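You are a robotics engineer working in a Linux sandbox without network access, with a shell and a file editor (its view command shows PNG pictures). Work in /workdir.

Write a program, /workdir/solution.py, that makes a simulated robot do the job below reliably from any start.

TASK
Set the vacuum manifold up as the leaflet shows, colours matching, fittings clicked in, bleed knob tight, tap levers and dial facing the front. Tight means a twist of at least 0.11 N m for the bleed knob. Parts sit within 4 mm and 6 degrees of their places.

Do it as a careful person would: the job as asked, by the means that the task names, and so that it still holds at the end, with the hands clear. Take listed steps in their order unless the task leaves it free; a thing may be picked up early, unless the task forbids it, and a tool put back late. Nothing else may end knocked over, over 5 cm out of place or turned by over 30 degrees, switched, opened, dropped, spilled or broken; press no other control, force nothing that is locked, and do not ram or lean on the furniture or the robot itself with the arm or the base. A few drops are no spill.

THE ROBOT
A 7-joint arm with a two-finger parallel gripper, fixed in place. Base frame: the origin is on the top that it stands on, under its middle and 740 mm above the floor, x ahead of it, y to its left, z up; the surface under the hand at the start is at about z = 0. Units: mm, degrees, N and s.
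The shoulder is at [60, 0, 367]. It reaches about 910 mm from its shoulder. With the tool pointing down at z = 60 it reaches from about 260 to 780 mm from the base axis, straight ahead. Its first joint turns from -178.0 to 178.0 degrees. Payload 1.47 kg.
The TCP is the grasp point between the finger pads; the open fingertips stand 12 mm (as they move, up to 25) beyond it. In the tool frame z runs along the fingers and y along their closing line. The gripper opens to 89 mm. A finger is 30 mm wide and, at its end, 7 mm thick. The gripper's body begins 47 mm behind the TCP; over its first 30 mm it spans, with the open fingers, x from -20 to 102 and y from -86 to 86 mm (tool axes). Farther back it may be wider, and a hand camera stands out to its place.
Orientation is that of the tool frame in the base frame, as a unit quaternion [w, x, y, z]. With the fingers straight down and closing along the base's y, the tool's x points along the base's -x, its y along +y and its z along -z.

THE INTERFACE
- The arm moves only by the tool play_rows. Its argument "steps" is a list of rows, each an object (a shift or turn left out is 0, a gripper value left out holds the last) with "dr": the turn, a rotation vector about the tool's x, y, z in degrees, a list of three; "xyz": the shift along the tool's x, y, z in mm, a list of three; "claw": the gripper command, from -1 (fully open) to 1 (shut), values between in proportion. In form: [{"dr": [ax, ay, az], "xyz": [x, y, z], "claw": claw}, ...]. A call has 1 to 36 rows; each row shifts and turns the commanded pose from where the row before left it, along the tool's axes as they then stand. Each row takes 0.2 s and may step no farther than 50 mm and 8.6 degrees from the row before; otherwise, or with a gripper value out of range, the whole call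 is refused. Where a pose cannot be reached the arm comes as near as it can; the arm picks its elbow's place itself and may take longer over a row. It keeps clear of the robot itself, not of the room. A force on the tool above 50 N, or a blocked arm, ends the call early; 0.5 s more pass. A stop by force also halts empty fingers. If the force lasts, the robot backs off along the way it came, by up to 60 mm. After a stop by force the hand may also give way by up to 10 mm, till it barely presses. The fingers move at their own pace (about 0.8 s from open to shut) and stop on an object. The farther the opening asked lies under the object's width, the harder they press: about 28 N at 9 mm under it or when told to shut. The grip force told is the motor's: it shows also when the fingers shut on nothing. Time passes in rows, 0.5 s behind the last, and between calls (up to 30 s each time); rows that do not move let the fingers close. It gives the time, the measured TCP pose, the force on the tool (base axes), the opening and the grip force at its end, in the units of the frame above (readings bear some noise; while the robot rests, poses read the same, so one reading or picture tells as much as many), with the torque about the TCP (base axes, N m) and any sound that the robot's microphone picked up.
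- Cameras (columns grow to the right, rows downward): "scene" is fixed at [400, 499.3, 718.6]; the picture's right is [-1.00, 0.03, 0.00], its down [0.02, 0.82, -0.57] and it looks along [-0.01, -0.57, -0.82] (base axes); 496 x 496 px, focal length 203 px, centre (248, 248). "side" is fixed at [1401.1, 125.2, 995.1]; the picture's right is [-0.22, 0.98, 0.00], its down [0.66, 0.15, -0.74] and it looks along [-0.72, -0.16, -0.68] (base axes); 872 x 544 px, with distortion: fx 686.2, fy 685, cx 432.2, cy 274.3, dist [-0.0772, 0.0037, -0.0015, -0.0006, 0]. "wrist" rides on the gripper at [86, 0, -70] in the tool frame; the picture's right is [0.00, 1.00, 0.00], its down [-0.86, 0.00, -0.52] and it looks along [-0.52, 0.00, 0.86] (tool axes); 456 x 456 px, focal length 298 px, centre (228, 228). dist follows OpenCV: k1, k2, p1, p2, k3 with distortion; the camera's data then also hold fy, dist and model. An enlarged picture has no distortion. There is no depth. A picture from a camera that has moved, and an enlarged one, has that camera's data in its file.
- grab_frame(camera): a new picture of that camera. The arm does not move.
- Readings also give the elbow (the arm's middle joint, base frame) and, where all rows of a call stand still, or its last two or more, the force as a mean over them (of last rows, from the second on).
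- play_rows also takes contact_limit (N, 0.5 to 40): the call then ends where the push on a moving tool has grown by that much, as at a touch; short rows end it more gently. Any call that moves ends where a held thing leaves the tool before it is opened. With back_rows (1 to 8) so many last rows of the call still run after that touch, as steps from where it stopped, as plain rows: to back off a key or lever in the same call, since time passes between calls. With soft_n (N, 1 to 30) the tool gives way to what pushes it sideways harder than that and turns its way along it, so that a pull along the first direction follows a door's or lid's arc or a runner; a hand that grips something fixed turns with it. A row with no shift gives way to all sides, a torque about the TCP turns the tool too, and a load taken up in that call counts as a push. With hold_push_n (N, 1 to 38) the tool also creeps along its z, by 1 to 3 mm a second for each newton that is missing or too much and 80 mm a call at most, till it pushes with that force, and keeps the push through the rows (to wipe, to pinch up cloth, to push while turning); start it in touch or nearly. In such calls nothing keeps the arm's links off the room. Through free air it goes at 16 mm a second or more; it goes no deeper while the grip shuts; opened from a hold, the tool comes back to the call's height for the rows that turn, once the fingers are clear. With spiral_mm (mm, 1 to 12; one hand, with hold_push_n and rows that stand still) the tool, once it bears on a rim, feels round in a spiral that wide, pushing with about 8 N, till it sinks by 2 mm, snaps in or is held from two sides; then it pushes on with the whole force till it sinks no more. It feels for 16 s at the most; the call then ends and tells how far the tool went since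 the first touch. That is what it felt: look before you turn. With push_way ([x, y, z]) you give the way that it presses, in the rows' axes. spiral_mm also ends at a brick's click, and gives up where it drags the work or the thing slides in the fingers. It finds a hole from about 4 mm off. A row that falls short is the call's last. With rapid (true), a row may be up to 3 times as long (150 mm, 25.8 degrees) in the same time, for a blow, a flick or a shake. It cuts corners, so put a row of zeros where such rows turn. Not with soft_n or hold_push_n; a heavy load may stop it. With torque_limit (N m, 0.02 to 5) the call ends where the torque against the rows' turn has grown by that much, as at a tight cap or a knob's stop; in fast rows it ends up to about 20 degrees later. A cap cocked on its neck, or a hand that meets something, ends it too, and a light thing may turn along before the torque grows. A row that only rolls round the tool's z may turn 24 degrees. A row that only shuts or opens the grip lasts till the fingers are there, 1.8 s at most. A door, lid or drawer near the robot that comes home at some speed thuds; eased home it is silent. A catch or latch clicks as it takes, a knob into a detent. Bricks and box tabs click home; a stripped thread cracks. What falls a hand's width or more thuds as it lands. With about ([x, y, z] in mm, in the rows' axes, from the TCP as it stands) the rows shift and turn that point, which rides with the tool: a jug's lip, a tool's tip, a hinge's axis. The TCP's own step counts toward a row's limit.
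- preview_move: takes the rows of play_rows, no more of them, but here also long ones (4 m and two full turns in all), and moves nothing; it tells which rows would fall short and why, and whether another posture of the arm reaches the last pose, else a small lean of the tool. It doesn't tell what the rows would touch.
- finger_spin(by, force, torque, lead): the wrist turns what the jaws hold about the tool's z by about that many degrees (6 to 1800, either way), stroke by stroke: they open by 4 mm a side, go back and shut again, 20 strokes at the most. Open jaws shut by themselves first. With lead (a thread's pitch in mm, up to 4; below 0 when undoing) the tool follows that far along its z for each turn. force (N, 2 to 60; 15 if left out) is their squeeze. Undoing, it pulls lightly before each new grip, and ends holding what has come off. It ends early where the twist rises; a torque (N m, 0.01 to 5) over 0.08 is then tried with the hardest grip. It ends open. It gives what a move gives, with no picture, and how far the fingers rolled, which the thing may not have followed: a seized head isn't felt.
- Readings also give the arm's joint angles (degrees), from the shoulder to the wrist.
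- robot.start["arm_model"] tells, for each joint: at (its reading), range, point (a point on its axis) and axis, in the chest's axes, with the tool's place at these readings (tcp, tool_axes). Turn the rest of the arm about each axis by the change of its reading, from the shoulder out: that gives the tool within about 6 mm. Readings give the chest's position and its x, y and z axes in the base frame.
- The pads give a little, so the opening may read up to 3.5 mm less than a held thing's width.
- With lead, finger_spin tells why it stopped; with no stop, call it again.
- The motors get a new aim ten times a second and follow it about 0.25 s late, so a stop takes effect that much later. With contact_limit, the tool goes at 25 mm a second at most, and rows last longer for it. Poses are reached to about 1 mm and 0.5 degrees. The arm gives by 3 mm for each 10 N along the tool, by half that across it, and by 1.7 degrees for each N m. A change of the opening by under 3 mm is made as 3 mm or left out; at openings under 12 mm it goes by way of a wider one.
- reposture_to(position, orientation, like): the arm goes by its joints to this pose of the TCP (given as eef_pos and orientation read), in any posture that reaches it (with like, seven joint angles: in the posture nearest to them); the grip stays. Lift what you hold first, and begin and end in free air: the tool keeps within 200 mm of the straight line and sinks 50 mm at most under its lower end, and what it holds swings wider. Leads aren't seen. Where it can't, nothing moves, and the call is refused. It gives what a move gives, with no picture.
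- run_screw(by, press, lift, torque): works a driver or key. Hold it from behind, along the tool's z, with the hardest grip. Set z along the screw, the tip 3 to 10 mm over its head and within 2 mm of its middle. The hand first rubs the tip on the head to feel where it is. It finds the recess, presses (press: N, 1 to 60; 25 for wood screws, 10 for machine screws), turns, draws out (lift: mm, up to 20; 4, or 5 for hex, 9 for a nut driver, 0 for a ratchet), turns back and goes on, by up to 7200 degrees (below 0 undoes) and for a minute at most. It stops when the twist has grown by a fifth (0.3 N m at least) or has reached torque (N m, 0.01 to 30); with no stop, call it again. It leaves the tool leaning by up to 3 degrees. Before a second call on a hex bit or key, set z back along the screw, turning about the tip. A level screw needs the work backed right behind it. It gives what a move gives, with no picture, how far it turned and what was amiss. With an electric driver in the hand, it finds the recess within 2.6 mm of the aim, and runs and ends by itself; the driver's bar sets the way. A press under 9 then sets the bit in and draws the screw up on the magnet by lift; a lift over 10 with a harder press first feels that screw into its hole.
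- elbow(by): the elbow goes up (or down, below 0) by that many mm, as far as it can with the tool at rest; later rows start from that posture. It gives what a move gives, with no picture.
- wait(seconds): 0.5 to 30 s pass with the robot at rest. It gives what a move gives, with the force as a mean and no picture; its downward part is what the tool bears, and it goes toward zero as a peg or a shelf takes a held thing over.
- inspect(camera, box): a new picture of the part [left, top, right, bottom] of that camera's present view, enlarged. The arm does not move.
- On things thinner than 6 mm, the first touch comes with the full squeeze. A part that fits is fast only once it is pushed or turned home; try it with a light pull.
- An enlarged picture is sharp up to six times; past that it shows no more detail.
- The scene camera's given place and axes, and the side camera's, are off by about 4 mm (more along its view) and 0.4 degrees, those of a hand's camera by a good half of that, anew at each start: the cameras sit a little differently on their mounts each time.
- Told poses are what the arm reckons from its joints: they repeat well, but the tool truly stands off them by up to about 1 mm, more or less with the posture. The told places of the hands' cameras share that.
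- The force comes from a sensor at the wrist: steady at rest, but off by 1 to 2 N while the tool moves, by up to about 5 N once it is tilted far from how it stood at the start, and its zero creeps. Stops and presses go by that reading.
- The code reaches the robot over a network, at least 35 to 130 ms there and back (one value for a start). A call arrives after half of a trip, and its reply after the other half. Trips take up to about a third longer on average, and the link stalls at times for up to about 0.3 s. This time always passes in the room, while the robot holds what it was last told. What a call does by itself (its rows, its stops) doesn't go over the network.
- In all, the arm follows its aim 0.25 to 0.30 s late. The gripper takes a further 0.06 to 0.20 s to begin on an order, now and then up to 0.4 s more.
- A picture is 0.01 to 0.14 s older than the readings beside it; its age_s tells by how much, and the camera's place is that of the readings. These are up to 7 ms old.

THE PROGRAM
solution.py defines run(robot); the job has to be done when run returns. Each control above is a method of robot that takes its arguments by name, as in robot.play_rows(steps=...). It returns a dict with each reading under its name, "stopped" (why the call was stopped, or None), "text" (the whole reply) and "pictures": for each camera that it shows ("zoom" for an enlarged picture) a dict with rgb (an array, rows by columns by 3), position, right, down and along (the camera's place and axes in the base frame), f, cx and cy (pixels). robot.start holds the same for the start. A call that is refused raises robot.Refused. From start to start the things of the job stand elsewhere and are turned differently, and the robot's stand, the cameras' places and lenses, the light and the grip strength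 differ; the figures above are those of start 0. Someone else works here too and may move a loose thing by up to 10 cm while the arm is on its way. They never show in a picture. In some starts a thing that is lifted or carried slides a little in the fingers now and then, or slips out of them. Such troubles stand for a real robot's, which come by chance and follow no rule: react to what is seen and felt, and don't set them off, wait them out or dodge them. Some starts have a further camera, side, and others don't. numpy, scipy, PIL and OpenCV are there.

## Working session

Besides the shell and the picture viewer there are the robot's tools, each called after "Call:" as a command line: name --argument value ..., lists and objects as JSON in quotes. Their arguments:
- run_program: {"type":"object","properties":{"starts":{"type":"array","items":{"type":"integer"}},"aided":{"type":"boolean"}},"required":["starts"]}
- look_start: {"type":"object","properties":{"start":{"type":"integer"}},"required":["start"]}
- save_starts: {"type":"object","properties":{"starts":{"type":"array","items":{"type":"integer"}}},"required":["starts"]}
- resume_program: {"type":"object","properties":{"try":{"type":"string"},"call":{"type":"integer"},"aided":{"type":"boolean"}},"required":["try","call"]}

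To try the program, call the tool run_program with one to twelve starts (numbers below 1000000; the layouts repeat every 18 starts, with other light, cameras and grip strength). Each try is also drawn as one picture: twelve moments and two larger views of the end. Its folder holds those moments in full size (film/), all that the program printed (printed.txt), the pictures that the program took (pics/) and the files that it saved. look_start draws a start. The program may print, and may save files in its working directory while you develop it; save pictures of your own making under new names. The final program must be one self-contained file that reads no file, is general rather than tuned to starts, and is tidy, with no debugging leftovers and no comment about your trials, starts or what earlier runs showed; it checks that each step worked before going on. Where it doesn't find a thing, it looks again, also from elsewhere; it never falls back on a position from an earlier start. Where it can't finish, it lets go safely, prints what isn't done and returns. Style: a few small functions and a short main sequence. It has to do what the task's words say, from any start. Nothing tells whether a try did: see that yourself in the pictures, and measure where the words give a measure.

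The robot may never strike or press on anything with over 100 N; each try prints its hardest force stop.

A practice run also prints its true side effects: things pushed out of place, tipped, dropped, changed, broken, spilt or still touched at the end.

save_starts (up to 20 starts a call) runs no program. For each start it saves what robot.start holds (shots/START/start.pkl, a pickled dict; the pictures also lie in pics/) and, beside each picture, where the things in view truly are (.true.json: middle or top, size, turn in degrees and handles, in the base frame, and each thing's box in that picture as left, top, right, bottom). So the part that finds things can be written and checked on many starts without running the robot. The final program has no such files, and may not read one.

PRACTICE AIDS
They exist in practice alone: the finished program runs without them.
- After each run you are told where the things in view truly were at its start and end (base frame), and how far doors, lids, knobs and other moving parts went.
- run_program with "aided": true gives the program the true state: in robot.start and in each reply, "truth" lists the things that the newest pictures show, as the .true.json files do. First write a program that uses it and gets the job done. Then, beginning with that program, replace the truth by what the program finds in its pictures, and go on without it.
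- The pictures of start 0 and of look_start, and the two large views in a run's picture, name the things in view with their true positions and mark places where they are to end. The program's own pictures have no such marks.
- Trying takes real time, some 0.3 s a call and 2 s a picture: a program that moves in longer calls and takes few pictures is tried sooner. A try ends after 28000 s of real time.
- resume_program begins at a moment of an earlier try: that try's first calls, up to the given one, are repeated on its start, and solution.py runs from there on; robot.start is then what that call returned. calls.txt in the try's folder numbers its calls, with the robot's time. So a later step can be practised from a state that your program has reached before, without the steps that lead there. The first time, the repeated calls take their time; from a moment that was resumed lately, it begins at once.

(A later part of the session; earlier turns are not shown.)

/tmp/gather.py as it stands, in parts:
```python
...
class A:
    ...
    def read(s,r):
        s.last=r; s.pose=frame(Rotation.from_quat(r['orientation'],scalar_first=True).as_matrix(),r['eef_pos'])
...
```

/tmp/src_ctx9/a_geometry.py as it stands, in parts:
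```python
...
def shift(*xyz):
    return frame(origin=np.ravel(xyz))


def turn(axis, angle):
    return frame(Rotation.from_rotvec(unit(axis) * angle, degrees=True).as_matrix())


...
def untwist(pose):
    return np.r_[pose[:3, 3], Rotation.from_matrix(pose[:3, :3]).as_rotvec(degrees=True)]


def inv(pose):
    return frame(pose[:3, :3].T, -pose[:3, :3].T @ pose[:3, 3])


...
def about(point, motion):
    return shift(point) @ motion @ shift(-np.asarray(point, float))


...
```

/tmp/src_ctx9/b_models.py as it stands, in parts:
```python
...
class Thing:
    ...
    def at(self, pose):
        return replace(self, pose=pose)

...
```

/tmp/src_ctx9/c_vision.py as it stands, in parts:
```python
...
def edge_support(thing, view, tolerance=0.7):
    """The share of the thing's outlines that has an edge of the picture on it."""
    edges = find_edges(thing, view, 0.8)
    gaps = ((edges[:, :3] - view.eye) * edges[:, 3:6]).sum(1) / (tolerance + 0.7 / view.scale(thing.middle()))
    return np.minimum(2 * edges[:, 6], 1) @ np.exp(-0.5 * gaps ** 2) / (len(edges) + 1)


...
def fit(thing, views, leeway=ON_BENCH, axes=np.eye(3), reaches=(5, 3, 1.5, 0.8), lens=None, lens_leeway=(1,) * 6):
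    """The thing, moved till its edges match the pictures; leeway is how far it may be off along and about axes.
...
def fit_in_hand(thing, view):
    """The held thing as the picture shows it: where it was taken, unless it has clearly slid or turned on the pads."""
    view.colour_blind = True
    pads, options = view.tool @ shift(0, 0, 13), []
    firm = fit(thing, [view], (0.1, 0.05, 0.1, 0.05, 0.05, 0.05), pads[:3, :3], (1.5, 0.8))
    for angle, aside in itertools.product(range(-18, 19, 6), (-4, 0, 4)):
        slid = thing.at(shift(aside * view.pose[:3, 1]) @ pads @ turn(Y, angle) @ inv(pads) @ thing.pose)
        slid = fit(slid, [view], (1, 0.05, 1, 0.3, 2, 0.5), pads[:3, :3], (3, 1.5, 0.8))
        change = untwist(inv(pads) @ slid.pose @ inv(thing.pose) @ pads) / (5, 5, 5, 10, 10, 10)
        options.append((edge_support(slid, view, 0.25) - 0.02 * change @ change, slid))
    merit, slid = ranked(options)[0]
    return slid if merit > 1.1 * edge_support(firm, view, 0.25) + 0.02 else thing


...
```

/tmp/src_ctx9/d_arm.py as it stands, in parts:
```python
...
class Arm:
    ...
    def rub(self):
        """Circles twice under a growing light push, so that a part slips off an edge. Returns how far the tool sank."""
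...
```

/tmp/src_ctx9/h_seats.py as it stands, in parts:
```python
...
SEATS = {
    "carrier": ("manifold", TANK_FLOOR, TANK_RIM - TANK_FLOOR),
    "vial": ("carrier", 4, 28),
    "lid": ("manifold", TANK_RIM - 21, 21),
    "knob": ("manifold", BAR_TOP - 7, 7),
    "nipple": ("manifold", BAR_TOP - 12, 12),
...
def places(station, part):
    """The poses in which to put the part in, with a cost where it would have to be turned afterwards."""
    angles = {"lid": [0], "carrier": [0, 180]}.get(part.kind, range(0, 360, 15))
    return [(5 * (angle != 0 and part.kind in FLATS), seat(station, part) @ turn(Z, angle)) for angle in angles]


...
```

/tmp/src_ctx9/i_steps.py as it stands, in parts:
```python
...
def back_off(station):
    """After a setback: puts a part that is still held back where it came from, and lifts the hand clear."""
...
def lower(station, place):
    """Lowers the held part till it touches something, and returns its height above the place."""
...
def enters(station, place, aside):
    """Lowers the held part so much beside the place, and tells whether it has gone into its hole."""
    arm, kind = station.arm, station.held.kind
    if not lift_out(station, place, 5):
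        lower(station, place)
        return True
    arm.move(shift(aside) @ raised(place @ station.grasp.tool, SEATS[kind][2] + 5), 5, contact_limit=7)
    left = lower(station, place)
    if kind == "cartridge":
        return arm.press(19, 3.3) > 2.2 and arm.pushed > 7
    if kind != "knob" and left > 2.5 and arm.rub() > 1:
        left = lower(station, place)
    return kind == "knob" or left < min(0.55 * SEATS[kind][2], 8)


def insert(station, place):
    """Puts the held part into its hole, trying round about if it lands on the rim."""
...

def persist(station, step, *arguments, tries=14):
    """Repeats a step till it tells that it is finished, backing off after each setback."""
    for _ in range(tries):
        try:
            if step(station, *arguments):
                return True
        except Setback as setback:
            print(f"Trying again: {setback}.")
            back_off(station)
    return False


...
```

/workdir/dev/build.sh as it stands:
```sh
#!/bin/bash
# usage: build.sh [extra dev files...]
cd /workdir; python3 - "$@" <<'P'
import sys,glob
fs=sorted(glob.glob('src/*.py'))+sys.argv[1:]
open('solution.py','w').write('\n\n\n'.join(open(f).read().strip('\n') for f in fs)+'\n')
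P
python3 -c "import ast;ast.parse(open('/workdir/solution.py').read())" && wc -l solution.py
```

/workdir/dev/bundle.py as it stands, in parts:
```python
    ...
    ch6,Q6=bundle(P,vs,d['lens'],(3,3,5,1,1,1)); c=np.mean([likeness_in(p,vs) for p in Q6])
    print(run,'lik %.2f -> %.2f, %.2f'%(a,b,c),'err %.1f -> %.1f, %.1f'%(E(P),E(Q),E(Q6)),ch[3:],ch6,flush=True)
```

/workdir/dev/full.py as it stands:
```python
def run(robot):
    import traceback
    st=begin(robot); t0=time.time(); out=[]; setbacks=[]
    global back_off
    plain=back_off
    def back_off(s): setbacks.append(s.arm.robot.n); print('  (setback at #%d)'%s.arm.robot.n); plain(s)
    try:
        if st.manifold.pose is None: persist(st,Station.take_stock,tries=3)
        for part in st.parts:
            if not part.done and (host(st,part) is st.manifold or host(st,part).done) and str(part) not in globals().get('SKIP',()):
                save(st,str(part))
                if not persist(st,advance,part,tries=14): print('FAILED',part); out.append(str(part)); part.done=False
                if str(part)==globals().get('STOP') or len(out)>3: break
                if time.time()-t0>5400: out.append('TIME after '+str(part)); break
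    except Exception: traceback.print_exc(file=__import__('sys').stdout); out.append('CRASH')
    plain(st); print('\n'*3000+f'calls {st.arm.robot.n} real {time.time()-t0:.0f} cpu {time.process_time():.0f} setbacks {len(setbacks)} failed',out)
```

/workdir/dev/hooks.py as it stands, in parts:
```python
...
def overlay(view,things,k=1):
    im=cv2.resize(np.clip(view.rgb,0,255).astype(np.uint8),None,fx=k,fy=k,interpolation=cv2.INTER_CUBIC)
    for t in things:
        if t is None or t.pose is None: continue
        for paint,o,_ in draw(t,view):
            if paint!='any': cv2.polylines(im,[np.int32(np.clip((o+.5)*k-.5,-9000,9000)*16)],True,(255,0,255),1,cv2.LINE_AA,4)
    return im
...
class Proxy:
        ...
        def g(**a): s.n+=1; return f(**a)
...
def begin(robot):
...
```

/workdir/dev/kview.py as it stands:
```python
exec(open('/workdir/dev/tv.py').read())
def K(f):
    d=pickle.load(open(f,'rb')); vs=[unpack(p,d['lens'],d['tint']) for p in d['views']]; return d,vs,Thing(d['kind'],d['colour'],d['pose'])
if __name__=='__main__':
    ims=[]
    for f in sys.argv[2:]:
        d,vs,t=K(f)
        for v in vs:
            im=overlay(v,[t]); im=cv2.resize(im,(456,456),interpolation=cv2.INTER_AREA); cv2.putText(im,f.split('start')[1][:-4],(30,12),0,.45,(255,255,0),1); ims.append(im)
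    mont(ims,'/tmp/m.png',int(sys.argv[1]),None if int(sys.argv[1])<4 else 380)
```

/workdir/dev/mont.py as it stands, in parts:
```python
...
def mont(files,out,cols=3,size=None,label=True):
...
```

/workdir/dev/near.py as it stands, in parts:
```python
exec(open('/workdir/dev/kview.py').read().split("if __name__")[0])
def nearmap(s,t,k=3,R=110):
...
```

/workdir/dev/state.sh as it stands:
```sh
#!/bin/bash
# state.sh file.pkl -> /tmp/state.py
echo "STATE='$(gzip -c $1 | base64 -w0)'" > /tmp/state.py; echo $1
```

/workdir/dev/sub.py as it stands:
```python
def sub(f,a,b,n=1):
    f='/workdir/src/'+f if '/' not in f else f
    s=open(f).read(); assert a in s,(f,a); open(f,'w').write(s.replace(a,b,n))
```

View /tmp/m.png

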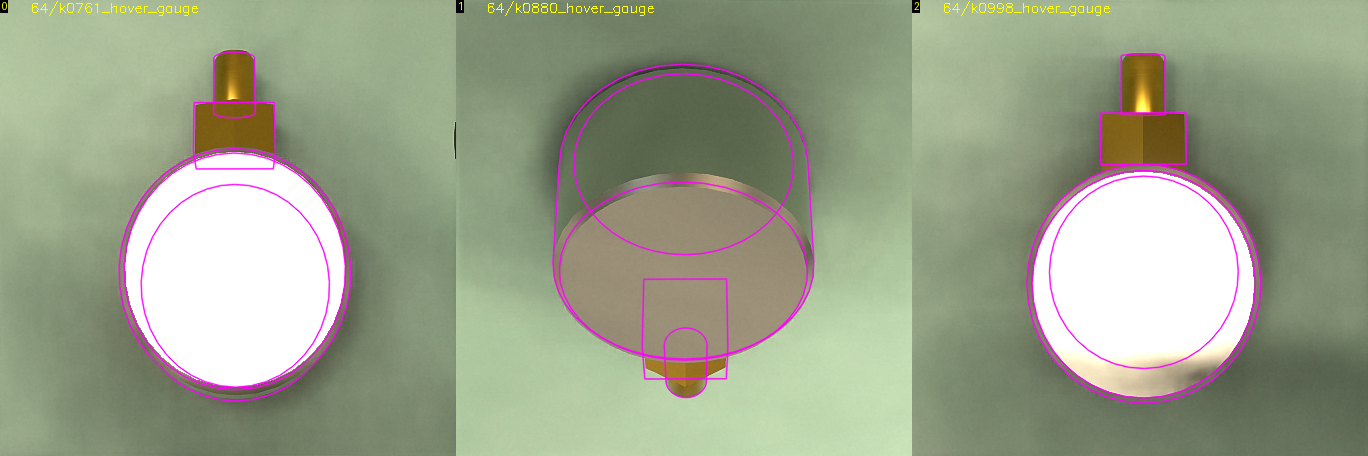

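```bash
cd /workdir; cat dev/sub.py; cat dev/tv.py | head -30; python3 - <<'P'
exec(open('/workdir/dev/sub.py').read())
sub('c_vision.py' if False else '/workdir/src/c_vision.py','''    for angle, aside in itertools.product(range(-18, 19, 6), (-4, 0, 4)):
        slid = thing.at(shift(aside * view.pose[:3, 1]) @ pads @ turn(Y, angle) @ inv(pads) @ thing.pose)
        slid = fit(slid, [view], (1, 0.05, 1, 0.3, 2, 0.5), pads[:3, :3], (3, 1.5, 0.8))
        change = untwist(inv(pads) @ slid.pose @ inv(thing.pose) @ pads) / (5, 5, 5, 10, 10, 10)
        options.append((edge_support(slid, view, 0.25) - 0.02 * change @ change, slid))
''','''    slips = [(0, shift(aside * view.pose[:3, 1]) @ pads @ turn(Y, angle) @ inv(pads) @ thing.pose)
             for angle in range(-18, 19, 6) for aside in (-4, 0, 4)]
    rolls = [(0.05, thing.pose @ about((0, 0, 40), turn(Y, angle))) for angle in range(-15, 16, 3)]
    for cost, pose in slips + rolls * (thing.kind == "gauge"):
        slid = fit(thing.at(pose), [view], (1, 0.05, 1, 0.3, 2, 0.5), pads[:3, :3], (3, 1.5, 0.8))
        change = untwist(inv(pads) @ slid.pose @ inv(thing.pose) @ pads) / (5, 5, 5, 10, 10, 10)
        options.append((edge_support(slid, view, 0.25) - 0.02 * change @ change - cost, slid))
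''')
P
diff /tmp/src_ctx9/c_vision.py src/c_vision.py | head -30
```

```text
def sub(f,a,b,n=1):
    f='/workdir/src/'+f if '/' not in f else f
    s=open(f).read(); assert a in s,(f,a); open(f,'w').write(s.replace(a,b,n))
import sys,pickle,glob,json,time
for f in sorted(glob.glob('/workdir/src/*.py')): exec(compile(open(f).read(),f,'exec'))
exec(open('/workdir/dev/hooks.py').read())
sys.path.insert(0,'/workdir/dev')
from mont import mont
TRUTH=json.load(open('/workdir/dev/truth.json'))
def mk(tiles,tint,lens=CAMERA,opening=88.8):
    p=tiles[0]; tool=frame(np.stack([p['right'],p['down'],p['along']],1),p['position'])@inv(CAMERA)
    t=[levelled(q['rgb'],tint) for q in tiles]
    rgb=t[0] if len(t)==1 else np.concatenate([np.concatenate(t[:2],1),np.concatenate(t[2:],1)])
    return View(rgb,p['f'],(p['cx'],p['cy']),tool,lens,opening,tint)
def unpack(p,lens,tint): return View(p[0].astype(np.float32),p[1],p[2],p[3],lens,p[4],tint)
NAMES={'carrier':'vial carrier','lid':'manifold lid','nipple':'brass hose nipple','gauge':'small dial gauge'}
def truth_err(s,t):
    n=NAMES.get(t.kind,str(t)); T=TRUTH[str(int(s)%18)]
    if n not in T: return None
    return t.middle()-T[n]['centre']
class FakeRobot:
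    def __init__(s,n): s.start=pickle.load(open(f'/workdir/shots/{int(n)%18}/start.pkl','rb'))
def pic(run,name,lens=CAMERA,tint=np.array([-.11,-.08]),opening=88):
    from PIL import Image
    d=json.load(open(f'/workdir/runs/{run}/pics/{name}.json')); d['rgb']=np.array(Image.open(f'/workdir/runs/{run}/pics/{name}.png').convert('RGB'))
    return mk([d],tint,lens,opening)
def state(run,pat):
    d=pickle.load(open(sorted(glob.glob(f'/workdir/runs/{run}/state_*{pat}*.pkl'))[0],'rb')); s=Station(FakeRobot(run.split('start')[1])); s.lens,s.tint=d['lens'],d['tint']
    for t,a,b in zip(s.things,d['poses'],d['done']): t.pose,t.done=a,b
    if d['held'] is not None: s.held,s.grasp=s.things[d['held']],Grasp(**d['grasp'])
    s.n=d['n']; return s
def rectify(view,T,xr,yr,k=8,grid=5):
    "picture on the x-y plane of frame T"
299,301c299,303
<     for angle, aside in itertools.product(range(-18, 19, 6), (-4, 0, 4)):
<         slid = thing.at(shift(aside * view.pose[:3, 1]) @ pads @ turn(Y, angle) @ inv(pads) @ thing.pose)
<         slid = fit(slid, [view], (1, 0.05, 1, 0.3, 2, 0.5), pads[:3, :3], (3, 1.5, 0.8))
---
>     slips = [(0, shift(aside * view.pose[:3, 1]) @ pads @ turn(Y, angle) @ inv(pads) @ thing.pose)
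>              for angle in range(-18, 19, 6) for aside in (-4, 0, 4)]
>     rolls = [(0.05, thing.pose @ about((0, 0, 40), turn(Y, angle))) for angle in range(-15, 16, 3)]
>     for cost, pose in slips + rolls * (thing.kind == "gauge"):
>         slid = fit(thing.at(pose), [view], (1, 0.05, 1, 0.3, 2, 0.5), pads[:3, :3], (3, 1.5, 0.8))
303c305
<         options.append((edge_support(slid, view, 0.25) - 0.02 * change @ change, slid))
---
>         options.append((edge_support(slid, view, 0.25) - 0.02 * change @ change - cost, slid))
```

```bash
cd /workdir; cat > /tmp/t50.py <<'P'
exec(open('/workdir/dev/kview.py').read().replace("__name__=='__main__'","False"))
ims=[]
for f in sorted(glob.glob('/workdir/runs/04[012]*/k*held_gauge.pkl')+glob.glob('/workdir/runs/038*/k*held_gauge.pkl')):
    d,vs,t=K(f); v=vs[0]; g=fit_in_hand(t,v)
    c=untwist(inv(t.pose)@g.pose)
    if abs(c[4])>1.5:
        print(f[13:-15],c.round(1),'%.2f -> %.2f'%(edge_support(t,v,.25),edge_support(g,v,.25)),flush=True)
        im=cv2.resize(overlay(v,[g]),(456,456)); cv2.putText(im,f.split('start')[1][:-4],(30,12),0,.45,(255,255,0),1); ims.append(im)
mont(ims,'/tmp/m.png',4,340)
P
rm -f /tmp/m.png; OMP_NUM_THREADS=1 python3 -u /tmp/t50.py
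```

```text
/038_start17/k0903 [ 2.3 -1.3  0.1 -0.9 -3.4 -0.3] 0.62 -> 0.80
/041_start1/k0835 [-0.9 -2.6  0.9 -2.4  1.6  1.1] 0.51 -> 0.79
/042_start64/k0788 [ 6.1 -0.1  0.7 -0.4 -8.8  0.4] 0.62 -> 0.77
/042_start64/k0812 [  7.8   0.1   1.7  -0.2 -11.3   0.6] 0.39 -> 0.76
/042_start64/k0836 [  8.6   0.1   2.3  -0.  -12.5   0.1] 0.38 -> 0.77
/042_start64/k0850 [  8.7  -0.4   0.9   1.5 -12.7  -0.6] 0.51 -> 0.75
```

View /tmp/m.png

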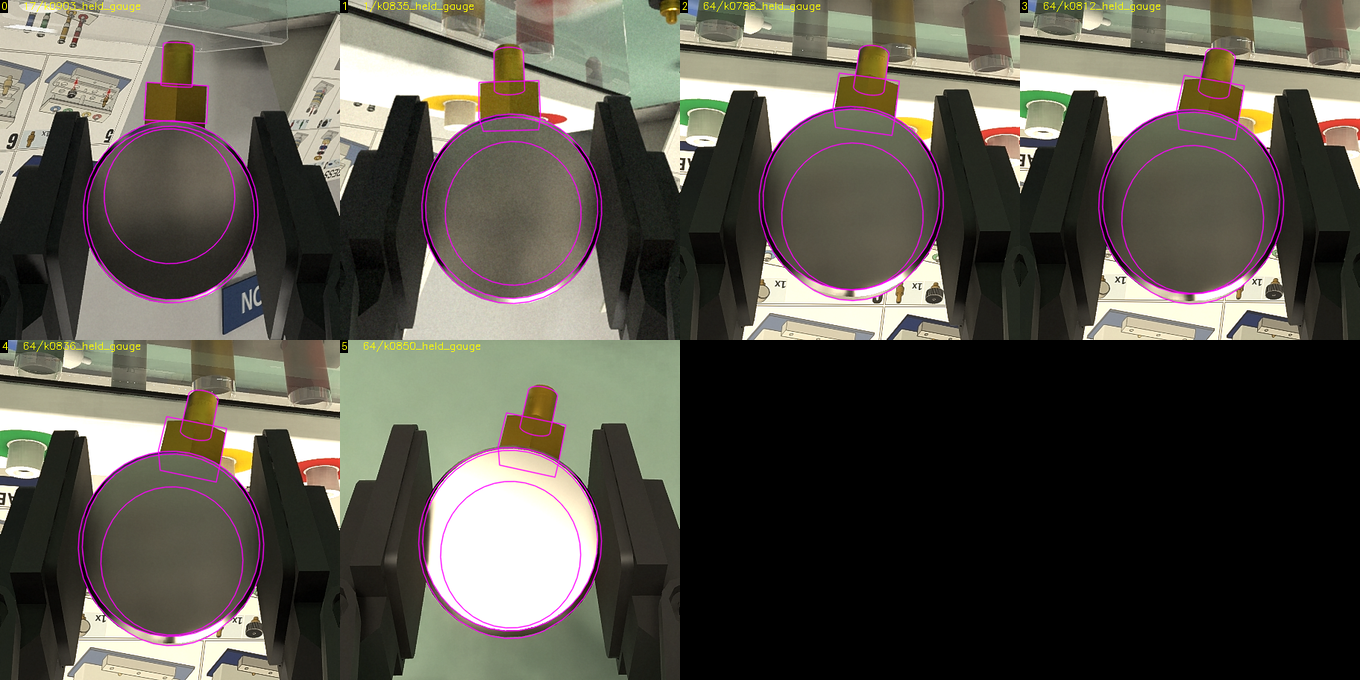

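```bash
cd /workdir; python3 - <<'P'
exec(open('/workdir/dev/sub.py').read())
sub('c_vision.py','rolls = [(0.05,','rolls = [(0.03,')
sub('i_steps.py','''    if kind != "knob" and left > 2.5 and arm.rub() > 1:
        left = lower(station, place)
    return kind == "knob" or left < min(0.55 * SEATS[kind][2], 8)
''','''    enough = min(0.55 * SEATS[kind][2], 8)
    for snag in (2.5, enough, enough):
        if kind == "knob" or left < snag or arm.rub() < 1:
            break
        left = lower(station, place)
    return kind == "knob" or left < enough
''')
sub('i_steps.py','tries=14','tries=20')
sub('/workdir/dev/full.py','tries=14','tries=20')
P
OMP_NUM_THREADS=1 python3 -u /tmp/t50.py
dev/state.sh runs/042_start63/state_0275_blue_vial_over.pkl; cat > /tmp/r.py <<'P'
def run(robot):
    import traceback
    st=begin(robot); part=st.held
    st.grasp.first=st.grasp.tool if st.grasp.first is None else st.grasp.first
    pl=min((p for _,p in places(st,part)),key=lambda p:np.abs(untwist(inv(p@st.grasp.tool)@st.arm.pose)[3:]).sum())
    try: insert(st,pl)
    except Exception: traceback.print_exc(file=__import__('sys').stdout)
    print('calls',st.arm.robot.n)
P
dev/build.sh dev/hooks.py /tmp/state.py /tmp/r.py
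```

```text
/038_start17/k0903 [ 2.3 -1.3  0.1 -0.9 -3.4 -0.3] 0.62 -> 0.80
/041_start1/k0835 [-0.9 -2.6  0.9 -2.4  1.6  1.1] 0.51 -> 0.79
/042_start64/k0773 [ 5.7 -0.   0.3 -0.3 -8.   0.9] 0.61 -> 0.78
/042_start64/k0788 [ 6.1 -0.1  0.7 -0.4 -8.8  0.4] 0.62 -> 0.77
/042_start64/k0812 [  7.8   0.1   1.7  -0.2 -11.3   0.6] 0.39 -> 0.76
/042_start64/k0836 [  8.6   0.1   2.3  -0.  -12.5   0.1] 0.38 -> 0.77
/042_start64/k0850 [  8.7  -0.4   0.9   1.5 -12.7  -0.6] 0.51 -> 0.75
runs/042_start63/state_0275_blue_vial_over.pkl
1879 solution.py
```

Call:
resume_program --try "042_start63" --call 275

```text
start 63: the program ran to its end; ended at 401 s after 8 calls; force stops 0; side effects: none; picture: runs/043_start63/film.png
truly, at the start (base frame, mm): vial carrier middle [66.0, 320.0, 38.0], turned 103.0 degrees; manifold lid middle [168.0, 248.0, 22.0], turned 89.0 degrees; red vial middle [430.0, 356.0, 30.0], turned -109.0 degrees; yellow vial middle [661.0, 449.0, 30.0], turned 155.0 degrees; green vial middle [487.0, 354.0, 30.0], turned -31.0 degrees; blue vial middle [501.0, 96.0, 30.0], turned 64.0 degrees; red tap middle [612.0, 295.0, 28.0], turned -1.0 degrees; red cartridge middle [714.0, 205.0, 9.0], turned 66.0 degrees; yellow tap middle [611.0, 243.0, 28.0], turned -1.0 degrees; yellow cartridge middle [703.0, 267.0, 9.0], turned -94.0 degrees; green tap middle [611.0, 191.0, 28.0], turned -1.0 degrees; green cartridge middle [373.0, 99.0, 9.0], turned 1.0 degrees; blue tap middle [610.0, 139.0, 28.0], turned -1.0 degrees; blue cartridge middle [757.0, 169.0, 9.0], turned -77.0 degrees; brass hose nipple middle [236.0, 123.0, 8.0], turned 139.0 degrees; small dial gauge middle [458.0, 23.0, 11.0], turned -45.0 degrees
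truly, at the end (base frame, mm): vial carrier middle [349.0, 281.0, 55.0], turned 0.0 degrees; manifold lid middle [168.0, 248.0, 22.0], turned 89.0 degrees; red vial middle [269.0, 281.0, 51.0], turned -77.0 degrees; yellow vial middle [313.0, 281.0, 51.0], turned 59.0 degrees; green vial middle [385.0, 281.0, 51.0], turned 17.0 degrees; blue vial middle [429.0, 281.0, 51.0], turned 94.0 degrees; red tap middle [612.0, 295.0, 28.0], turned -1.0 degrees; red cartridge middle [714.0, 205.0, 9.0], turned 66.0 degrees; yellow tap middle [611.0, 243.0, 28.0], turned -1.0 degrees; yellow cartridge middle [703.0, 267.0, 9.0], turned -94.0 degrees; green tap middle [611.0, 191.0, 28.0], turned -1.0 degrees; green cartridge middle [373.0, 99.0, 9.0], turned 1.0 degrees; blue tap middle [610.0, 139.0, 28.0], turned -1.0 degrees; blue cartridge middle [757.0, 169.0, 9.0], turned -77.0 degrees; brass hose nipple middle [236.0, 123.0, 8.0], turned 139.0 degrees; small dial gauge middle [458.0, 23.0, 11.0], turned -45.0 degrees
    held 0.86 
    down [-0.   0.3  0.3] F [-0.5  0.   1.4] w 18.4 row 10: touch
calls 283
```

```bash
cd /workdir; dev/state.sh runs/042_start64/state_0773_gauge_over.pkl; cat > /tmp/r.py <<'P'
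def run(robot):
    import traceback
    st=begin(robot); part=st.held
    pl=min((p for _,p in places(st,part)),key=lambda p:np.abs(untwist(inv(p@st.grasp.tool)@st.arm.pose)[3:]).sum())
    try:
        try: insert(st,pl)
        except Setback as e: print(e); back_off(st)
        print(persist(st,advance,part))
    except Exception: traceback.print_exc(file=__import__('sys').stdout)
    print('calls',st.arm.robot.n)
P
dev/build.sh dev/hooks.py /tmp/state.py /tmp/r.py
```

```text
runs/042_start64/state_0773_gauge_over.pkl
1881 solution.py
```

Call:
resume_program --try "042_start64" --call 773

```text
start 64: the program ran to its end; ended at 1562 s after 95 calls; force stops 0; side effects: none; picture: runs/044_start64/film.png
truly, at the start (base frame, mm): vial carrier middle [95.0, 314.0, 38.0], turned 86.0 degrees; manifold lid middle [209.0, 236.0, 22.0], turned 90.0 degrees; red vial middle [377.0, 379.0, 30.0], turned -71.0 degrees; yellow vial middle [624.0, 375.0, 30.0], turned -143.0 degrees; green vial middle [511.0, 389.0, 30.0], turned -71.0 degrees; blue vial middle [618.0, -4.0, 30.0], turned -177.0 degrees; red tap middle [650.0, 311.0, 28.0], turned 0.0 degrees; red cartridge middle [557.0, 112.0, 9.0], turned 107.0 degrees; yellow tap middle [650.0, 259.0, 28.0], turned 0.0 degrees; yellow cartridge middle [697.0, 376.0, 9.0], turned -157.0 degrees; green tap middle [650.0, 207.0, 28.0], turned 0.0 degrees; green cartridge middle [690.0, 127.0, 9.0], turned 120.0 degrees; blue tap middle [650.0, 155.0, 28.0], turned 0.0 degrees; blue cartridge middle [440.0, 381.0, 9.0], turned 156.0 degrees; brass hose nipple middle [518.0, 345.0, 8.0], turned 149.0 degrees; small dial gauge middle [647.0, 93.0, 11.0], turned 68.0 degrees
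truly, at the end (base frame, mm): vial carrier middle [400.0, 282.0, 55.0], turned 0.0 degrees; manifold lid middle [400.0, 281.0, 99.0], turned 0.0 degrees; red vial middle [320.0, 282.0, 51.0], turned -37.0 degrees; yellow vial middle [364.0, 282.0, 51.0], turned -80.0 degrees; green vial middle [436.0, 281.0, 51.0], turned -19.0 degrees; blue vial middle [480.0, 282.0, 51.0], turned -83.0 degrees; red tap middle [650.0, 311.0, 28.0], turned 0.0 degrees; red cartridge middle [557.0, 112.0, 9.0], turned 107.0 degrees; yellow tap middle [650.0, 259.0, 28.0], turned 0.0 degrees; yellow cartridge middle [697.0, 376.0, 9.0], turned -157.0 degrees; green tap middle [650.0, 207.0, 28.0], turned 0.0 degrees; green cartridge middle [690.0, 127.0, 9.0], turned 120.0 degrees; blue tap middle [650.0, 155.0, 28.0], turned 0.0 degrees; blue cartridge middle [440.0, 381.0, 9.0], turned 156.0 degrees; brass hose nipple middle [334.0, 217.0, 45.0], turned -61.0 degrees; small dial gauge middle [400.0, 216.0, 53.0], turned 0.0 degrees
    held 0.61 SLID [-0.2 -0.3 -0.4] 0.77
    held 0.76 
    down [-0.5 -0.4 10.1] F [-1.7  0.2 -0.7] w 39.2 row 4: touch
      . [ 1.8  3.9 -0.5] [-0.2  0.9 -3.2] [-1.3 -0.8 -3. ]  
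    down [-0.3  0.8  0.6] F [-0.8 -0.2  1. ] w 39.2 row 5: touch
    seen [   2.9    3.     0.9    6.3    3.2 -135.4] lik 0.69 2
    turned [0.2 0.1 0. ] F [-2.  -0.3  5.9] w 22.0 
    seen [ -2.2   0.9   0.8   0.7   3.3 -34.6] lik 0.81 2
    turned [0.4 0.1 0. ] F [-1.   0.4  3.2] w 22.0 
    seen [ 1.2 -0.8  0.8 -0.6 -1.7  0.3] lik 0.79 2
      . [ 0.5 -0.3  3.4] [-0.3  0.  -0.1] [-0.9 -0.6 -2.2]  
      . [-0.7  0.4  7.3] [ 0.  -0.2 -0.2] [-1.3 -1.4 -4.4]  
      . [ 1.1 -0.1  9.7] [-0.2 -0.1 -0.2] [-2.6 -1.5 -6.6]  
      . [-1.7 -0.1 17.5] [ 0.4  0.  -0.3] [-2.7 -2.1 -8.8]  
      . [ 0.1 -0.8 20.1] [-0.1  0.  -0.4] [ -5.   -2.7 -11. ]  
      . [-0.3 -0.7 23.6] [-0.1 -0.1 -0.4] [ -5.8  -3.8 -13.2]  
      . [-0.4 -0.7 27.2] [ 0.3  0.  -0.8] [ -6.8  -4.7 -15.4]  
      . [ 0.2  0.3 29.2] [-0.5 -0.6 -1.5] [ -8.3  -5.7 -17.6] SNAP 
      . [1.  0.8 2.3] [-0.2 -0.4 -1.3] eased SNAP 
    pushed to 0.2 lean [-0.  0.  0.] SNAP
    seen [ 2.2 -0.6 -0.4 -0.7 -2.9  0.3] lik 0.77 2
True
calls 868
```

```bash
cd /workdir; head -5 runs/042_start64/calls.txt | cut -c1-300; grep -c "" runs/042_start64/calls.txt; grep -n "left the tool" runs/0{29,3*,40,42}_start*/calls.txt | cut -c1-260 | head -30
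```

```text
1 0.9 s play_rows
2 2.7 s reposture_to
3 4.6 s reposture_to
4 6.4 s reposture_to
5 7.5 s wait
1818
```

```bash
cd /workdir; ls runs/042_start64 | grep -v "^k\|^v\|^state"; for f in runs/0{29,3*,40,42}_start*/printed.txt; do grep -B3 -A3 -H "held thing left\|do not hold" $f | grep -v '^.*- *\. ' | cut -c6-190; done | head -120
```

```text
calls.txt
film
film.png
pics
printed.txt
solution.py
029_start17/printed.txt-    held 0.30 firm [-0.5 -0.3  0. ] 0.36 slid [ 1.1  2.2 11.6] 0.91 lik 0.49
029_start17/printed.txt-    down [-1.5 -1.3 14.1] F [-1.2  0.6 -2.7] w 58.1 row 5: touch
029_start17/printed.txt-    soft [-0.6  1.4 13.6] F [-1.8 -2.2  2.9] w 12.3 
029_start17/printed.txt:lid: the fingers are 12.3 mm apart and do not hold the lid
029_start17/printed.txt-  host manifold [ 0.5  0.5 -0.1] lik 0.80 2
029_start17/printed.txt-lid: the lid is nowhere to be seen
029_start17/printed.txt-  host manifold [-0.3 -0.3  0.1] lik 0.78 2
029_start9/printed.txt-    held 0.06 firm [-0.8 -1.  -0.1] 0.14 slid [-3.9  0.2  0.4] 0.47 lik 0.44
029_start9/printed.txt-  host manifold [-0.  -0.1  0. ] lik 0.64 2
029_start9/printed.txt-lid #790 direct slants 0 0 w 58 72 lik 0.89
029_start9/printed.txt:lid: the fingers are 34.8 mm apart and do not hold the lid
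029_start9/printed.txt-  host manifold [-1.  -0.2  0.4] lik 0.72 2
029_start9/printed.txt-lid #826 direct slants 0 0 w 58 72 lik 0.78
029_start9/printed.txt-    held 0.32 firm [-1.8 -1.2 -0. ] 0.69 slid [-3.  -1.3  0.7] 0.92 lik 0.82
038_start16/printed.txt-  host manifold [ 0.1  0.1 -0. ] lik 0.79 2
038_start16/printed.txt-nipple #588 direct slants 45 45 w 9 23 lik 0.91 at [ 120. -236.    8.]
038_start16/printed.txt-    hover lik 0.94 shown 1.00
038_start16/printed.txt:Trying again: the hand was held up (stopped in row 7: the held thing left the tool; the commanded pose is now the measured one).
038_start16/printed.txt-  (setback at #601)
038_start16/printed.txt-  host manifold [-0.1 -0.1 -0. ] lik 0.74 2
038_start16/printed.txt-nipple #629 DETOUR slants 0 0 w 16 30 lik 0.88 at [  -5. -306.    8.]
040_start11/printed.txt-  host manifold [-0.1 -0.2  0.2] lik 0.81 2
040_start11/printed.txt-nipple #499 DETOUR slants 0 0 w 16 30  lik 0.91 at [  43. -201.    8.]
040_start11/printed.txt-    hover lik 0.92 shown 1.00
040_start11/printed.txt:Trying again: the arm was held up (the held thing left the tool; the commanded pose is now the measured one).
040_start11/printed.txt-  (setback at #513)
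040_start11/printed.txt-  host manifold [-0.   0.1  0. ] lik 0.79 2
040_start11/printed.txt-nipple #533 direct slants 52 38 w 9 23  lik 0.92 at [ 376. -259.    8.]
040_start2/printed.txt-  host manifold [ 0.  -0.6 -0.3] lik 0.81 2
040_start2/printed.txt-nipple #497 direct slants 52 38 w 9 23  lik 0.89 at [   1. -200.    8.]
040_start2/printed.txt-    hover lik 0.92 shown 1.00
040_start2/printed.txt:Trying again: the hand was held up (stopped in row 3: the held thing left the tool; the commanded pose is now the measured one).
040_start2/printed.txt-  (setback at #506)
040_start2/printed.txt-  host manifold [-0.1  0.   0. ] lik 0.81 2
040_start2/printed.txt-nipple #533 DETOUR slants 0 0 w 16 30  lik 0.93 at [  61. -216.    8.]
040_start5/printed.txt-  host lid [ 0.5 -0.2  0. ] lik 0.89 2
040_start5/printed.txt-red cartridge #1095 DETOUR slants 0 0 w 17.4 31.4  lik 0.91 at [  87. -245.    9.]
040_start5/printed.txt-    hover lik 0.93 shown 1.00
040_start5/printed.txt:Trying again: the arm was held up (the held thing left the tool; the commanded pose is now the measured one).
040_start5/printed.txt-  (setback at #1110)
040_start5/printed.txt-  host lid [-0.3  0.2  0.1] lik 0.85 2
040_start5/printed.txt-red cartridge #1138 direct slants 60 30 w 17.4 31.4  lik 0.93 at [  59. -232.    9.]
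042_start60/printed.txt-  host manifold [ 0.1  0.  -0. ] lik 0.92 2
042_start60/printed.txt-carrier #86 direct slants 0 0 w 16 30  lik 0.80 at [-291.   -9.   38.]
042_start60/printed.txt-    hover lik 0.83 shown 1.00
042_start60/printed.txt:Trying again: the hand was held up (stopped in row 4: the held thing left the tool; the commanded pose is now the measured one).
042_start60/printed.txt-  (setback at #100)
042_start60/printed.txt-  host manifold [ 0.  -0.2  0. ] lik 0.87 2
042_start60/printed.txt-carrier #118 direct slants 0 0 w 16 30  lik 0.79 at [-291.   -5.   38.]
042_start60/printed.txt-    hover lik 0.83 shown 1.00
042_start60/printed.txt:Trying again: the hand was held up (stopped in row 4: the held thing left the tool; the commanded pose is now the measured one).
042_start60/printed.txt-  (setback at #129)
042_start60/printed.txt-  host manifold [ 0. -0. -0.] lik 0.87 2
042_start60/printed.txt-carrier #147 direct slants 0 0 w 16 30  lik 0.79 at [-291.   -8.   38.]

042_start60/printed.txt-  host lid [-0. -0. -0.] lik 0.73 2
042_start60/printed.txt-yellow cartridge #1281 direct slants 60 30 w 17.4 31.4  lik 0.89 at [  92. -281.    9.]
042_start60/printed.txt-    hover lik 0.94 shown 1.00
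042_start60/printed.txt:Trying again: the hand was held up (stopped in row 5: the held thing left the tool; the commanded pose is now the measured one).
042_start60/printed.txt-  (setback at #1297)
042_start60/printed.txt-  host lid [ 0.1 -0.1  0. ] lik 0.71 2
042_start60/printed.txt-yellow cartridge #1314 direct slants 38 52 w 17.4 31.4  lik 0.90 at [  85. -280.    9.]
042_start64/printed.txt-  host manifold [ 0.   0.1 -0. ] lik 0.64 2
042_start64/printed.txt-gauge #664 direct slants 52 38 w 40 54  lik 0.81 at [  91. -280.   11.]
042_start64/printed.txt-    hover lik 0.72 shown 1.00
042_start64/printed.txt:Trying again: the hand was held up (stopped in row 4: the held thing left the tool; the commanded pose is now the measured one).
042_start64/printed.txt-  (setback at #680)
042_start64/printed.txt-  host manifold [ 0.5 -0.2 -0. ] lik 0.63 2
042_start64/printed.txt-gauge #707 DETOUR slants 0 0 w 40 54  lik 0.78 at [ 132. -230.   11.]
```

```bash
cd /workdir; awk 'length>120{print FILENAME":"FNR": "length}' src/*.py; python3 -m pyflakes --version 2>&1 | head -1; python3 -c "import pycodestyle" 2>&1 | tail -1; grep -n "^ *note[a-z_]*(" src/*.py | cut -c1-120
```

```text
src/b_models.py:22: 121
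src/b_models.py:80: 122
src/b_models.py:93: 133
src/d_arm.py:19: 122
src/e_room.py:43: 123
src/f_station.py:18: 128
src/f_station.py:38: 134
src/f_station.py:113: 121
src/f_station.py:190: 137
src/g_plan.py:11: 122
src/g_plan.py:14: 122
src/g_plan.py:26: 123
src/g_plan.py:146: 122
src/g_plan.py:171: 122
python3.13: No module named pyflakes
ModuleNotFoundError: No module named 'pycodestyle'
src/d_arm.py:132:            note_press(self, rest, sent, gone)
src/d_arm.py:134:        note_press(self, rest, None, (self.pose - start)[:3, 3])
src/d_arm.py:142:            note_press(self, 0, path[-1], (self.pose - start)[:3, 3])
src/f_station.py:148:                    note_score(part, score)
src/f_station.py:209:        note_stock(self, views)
src/h_seats.py:79:    note_host(station, base, found, views)
src/h_seats.py:105:        note_seen(station, part, found, views)
src/i_steps.py:29:    note_hover(station, found, view)
src/i_steps.py:47:    note_grasp(station, view, before, found)
src/i_steps.py:123:    note(station, place, "down")
src/i_steps.py:156:    note_state(station, f"{part} over")
src/i_steps.py:207:    note_plan(station, part, grasp, place, direct)
src/i_steps.py:249:    note(station, goal, "turned")
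src/i_steps.py:271:    note_pushed(station, height, lean)
src/i_steps.py:291:            note(station, None, f"tight after {stroke}")
```

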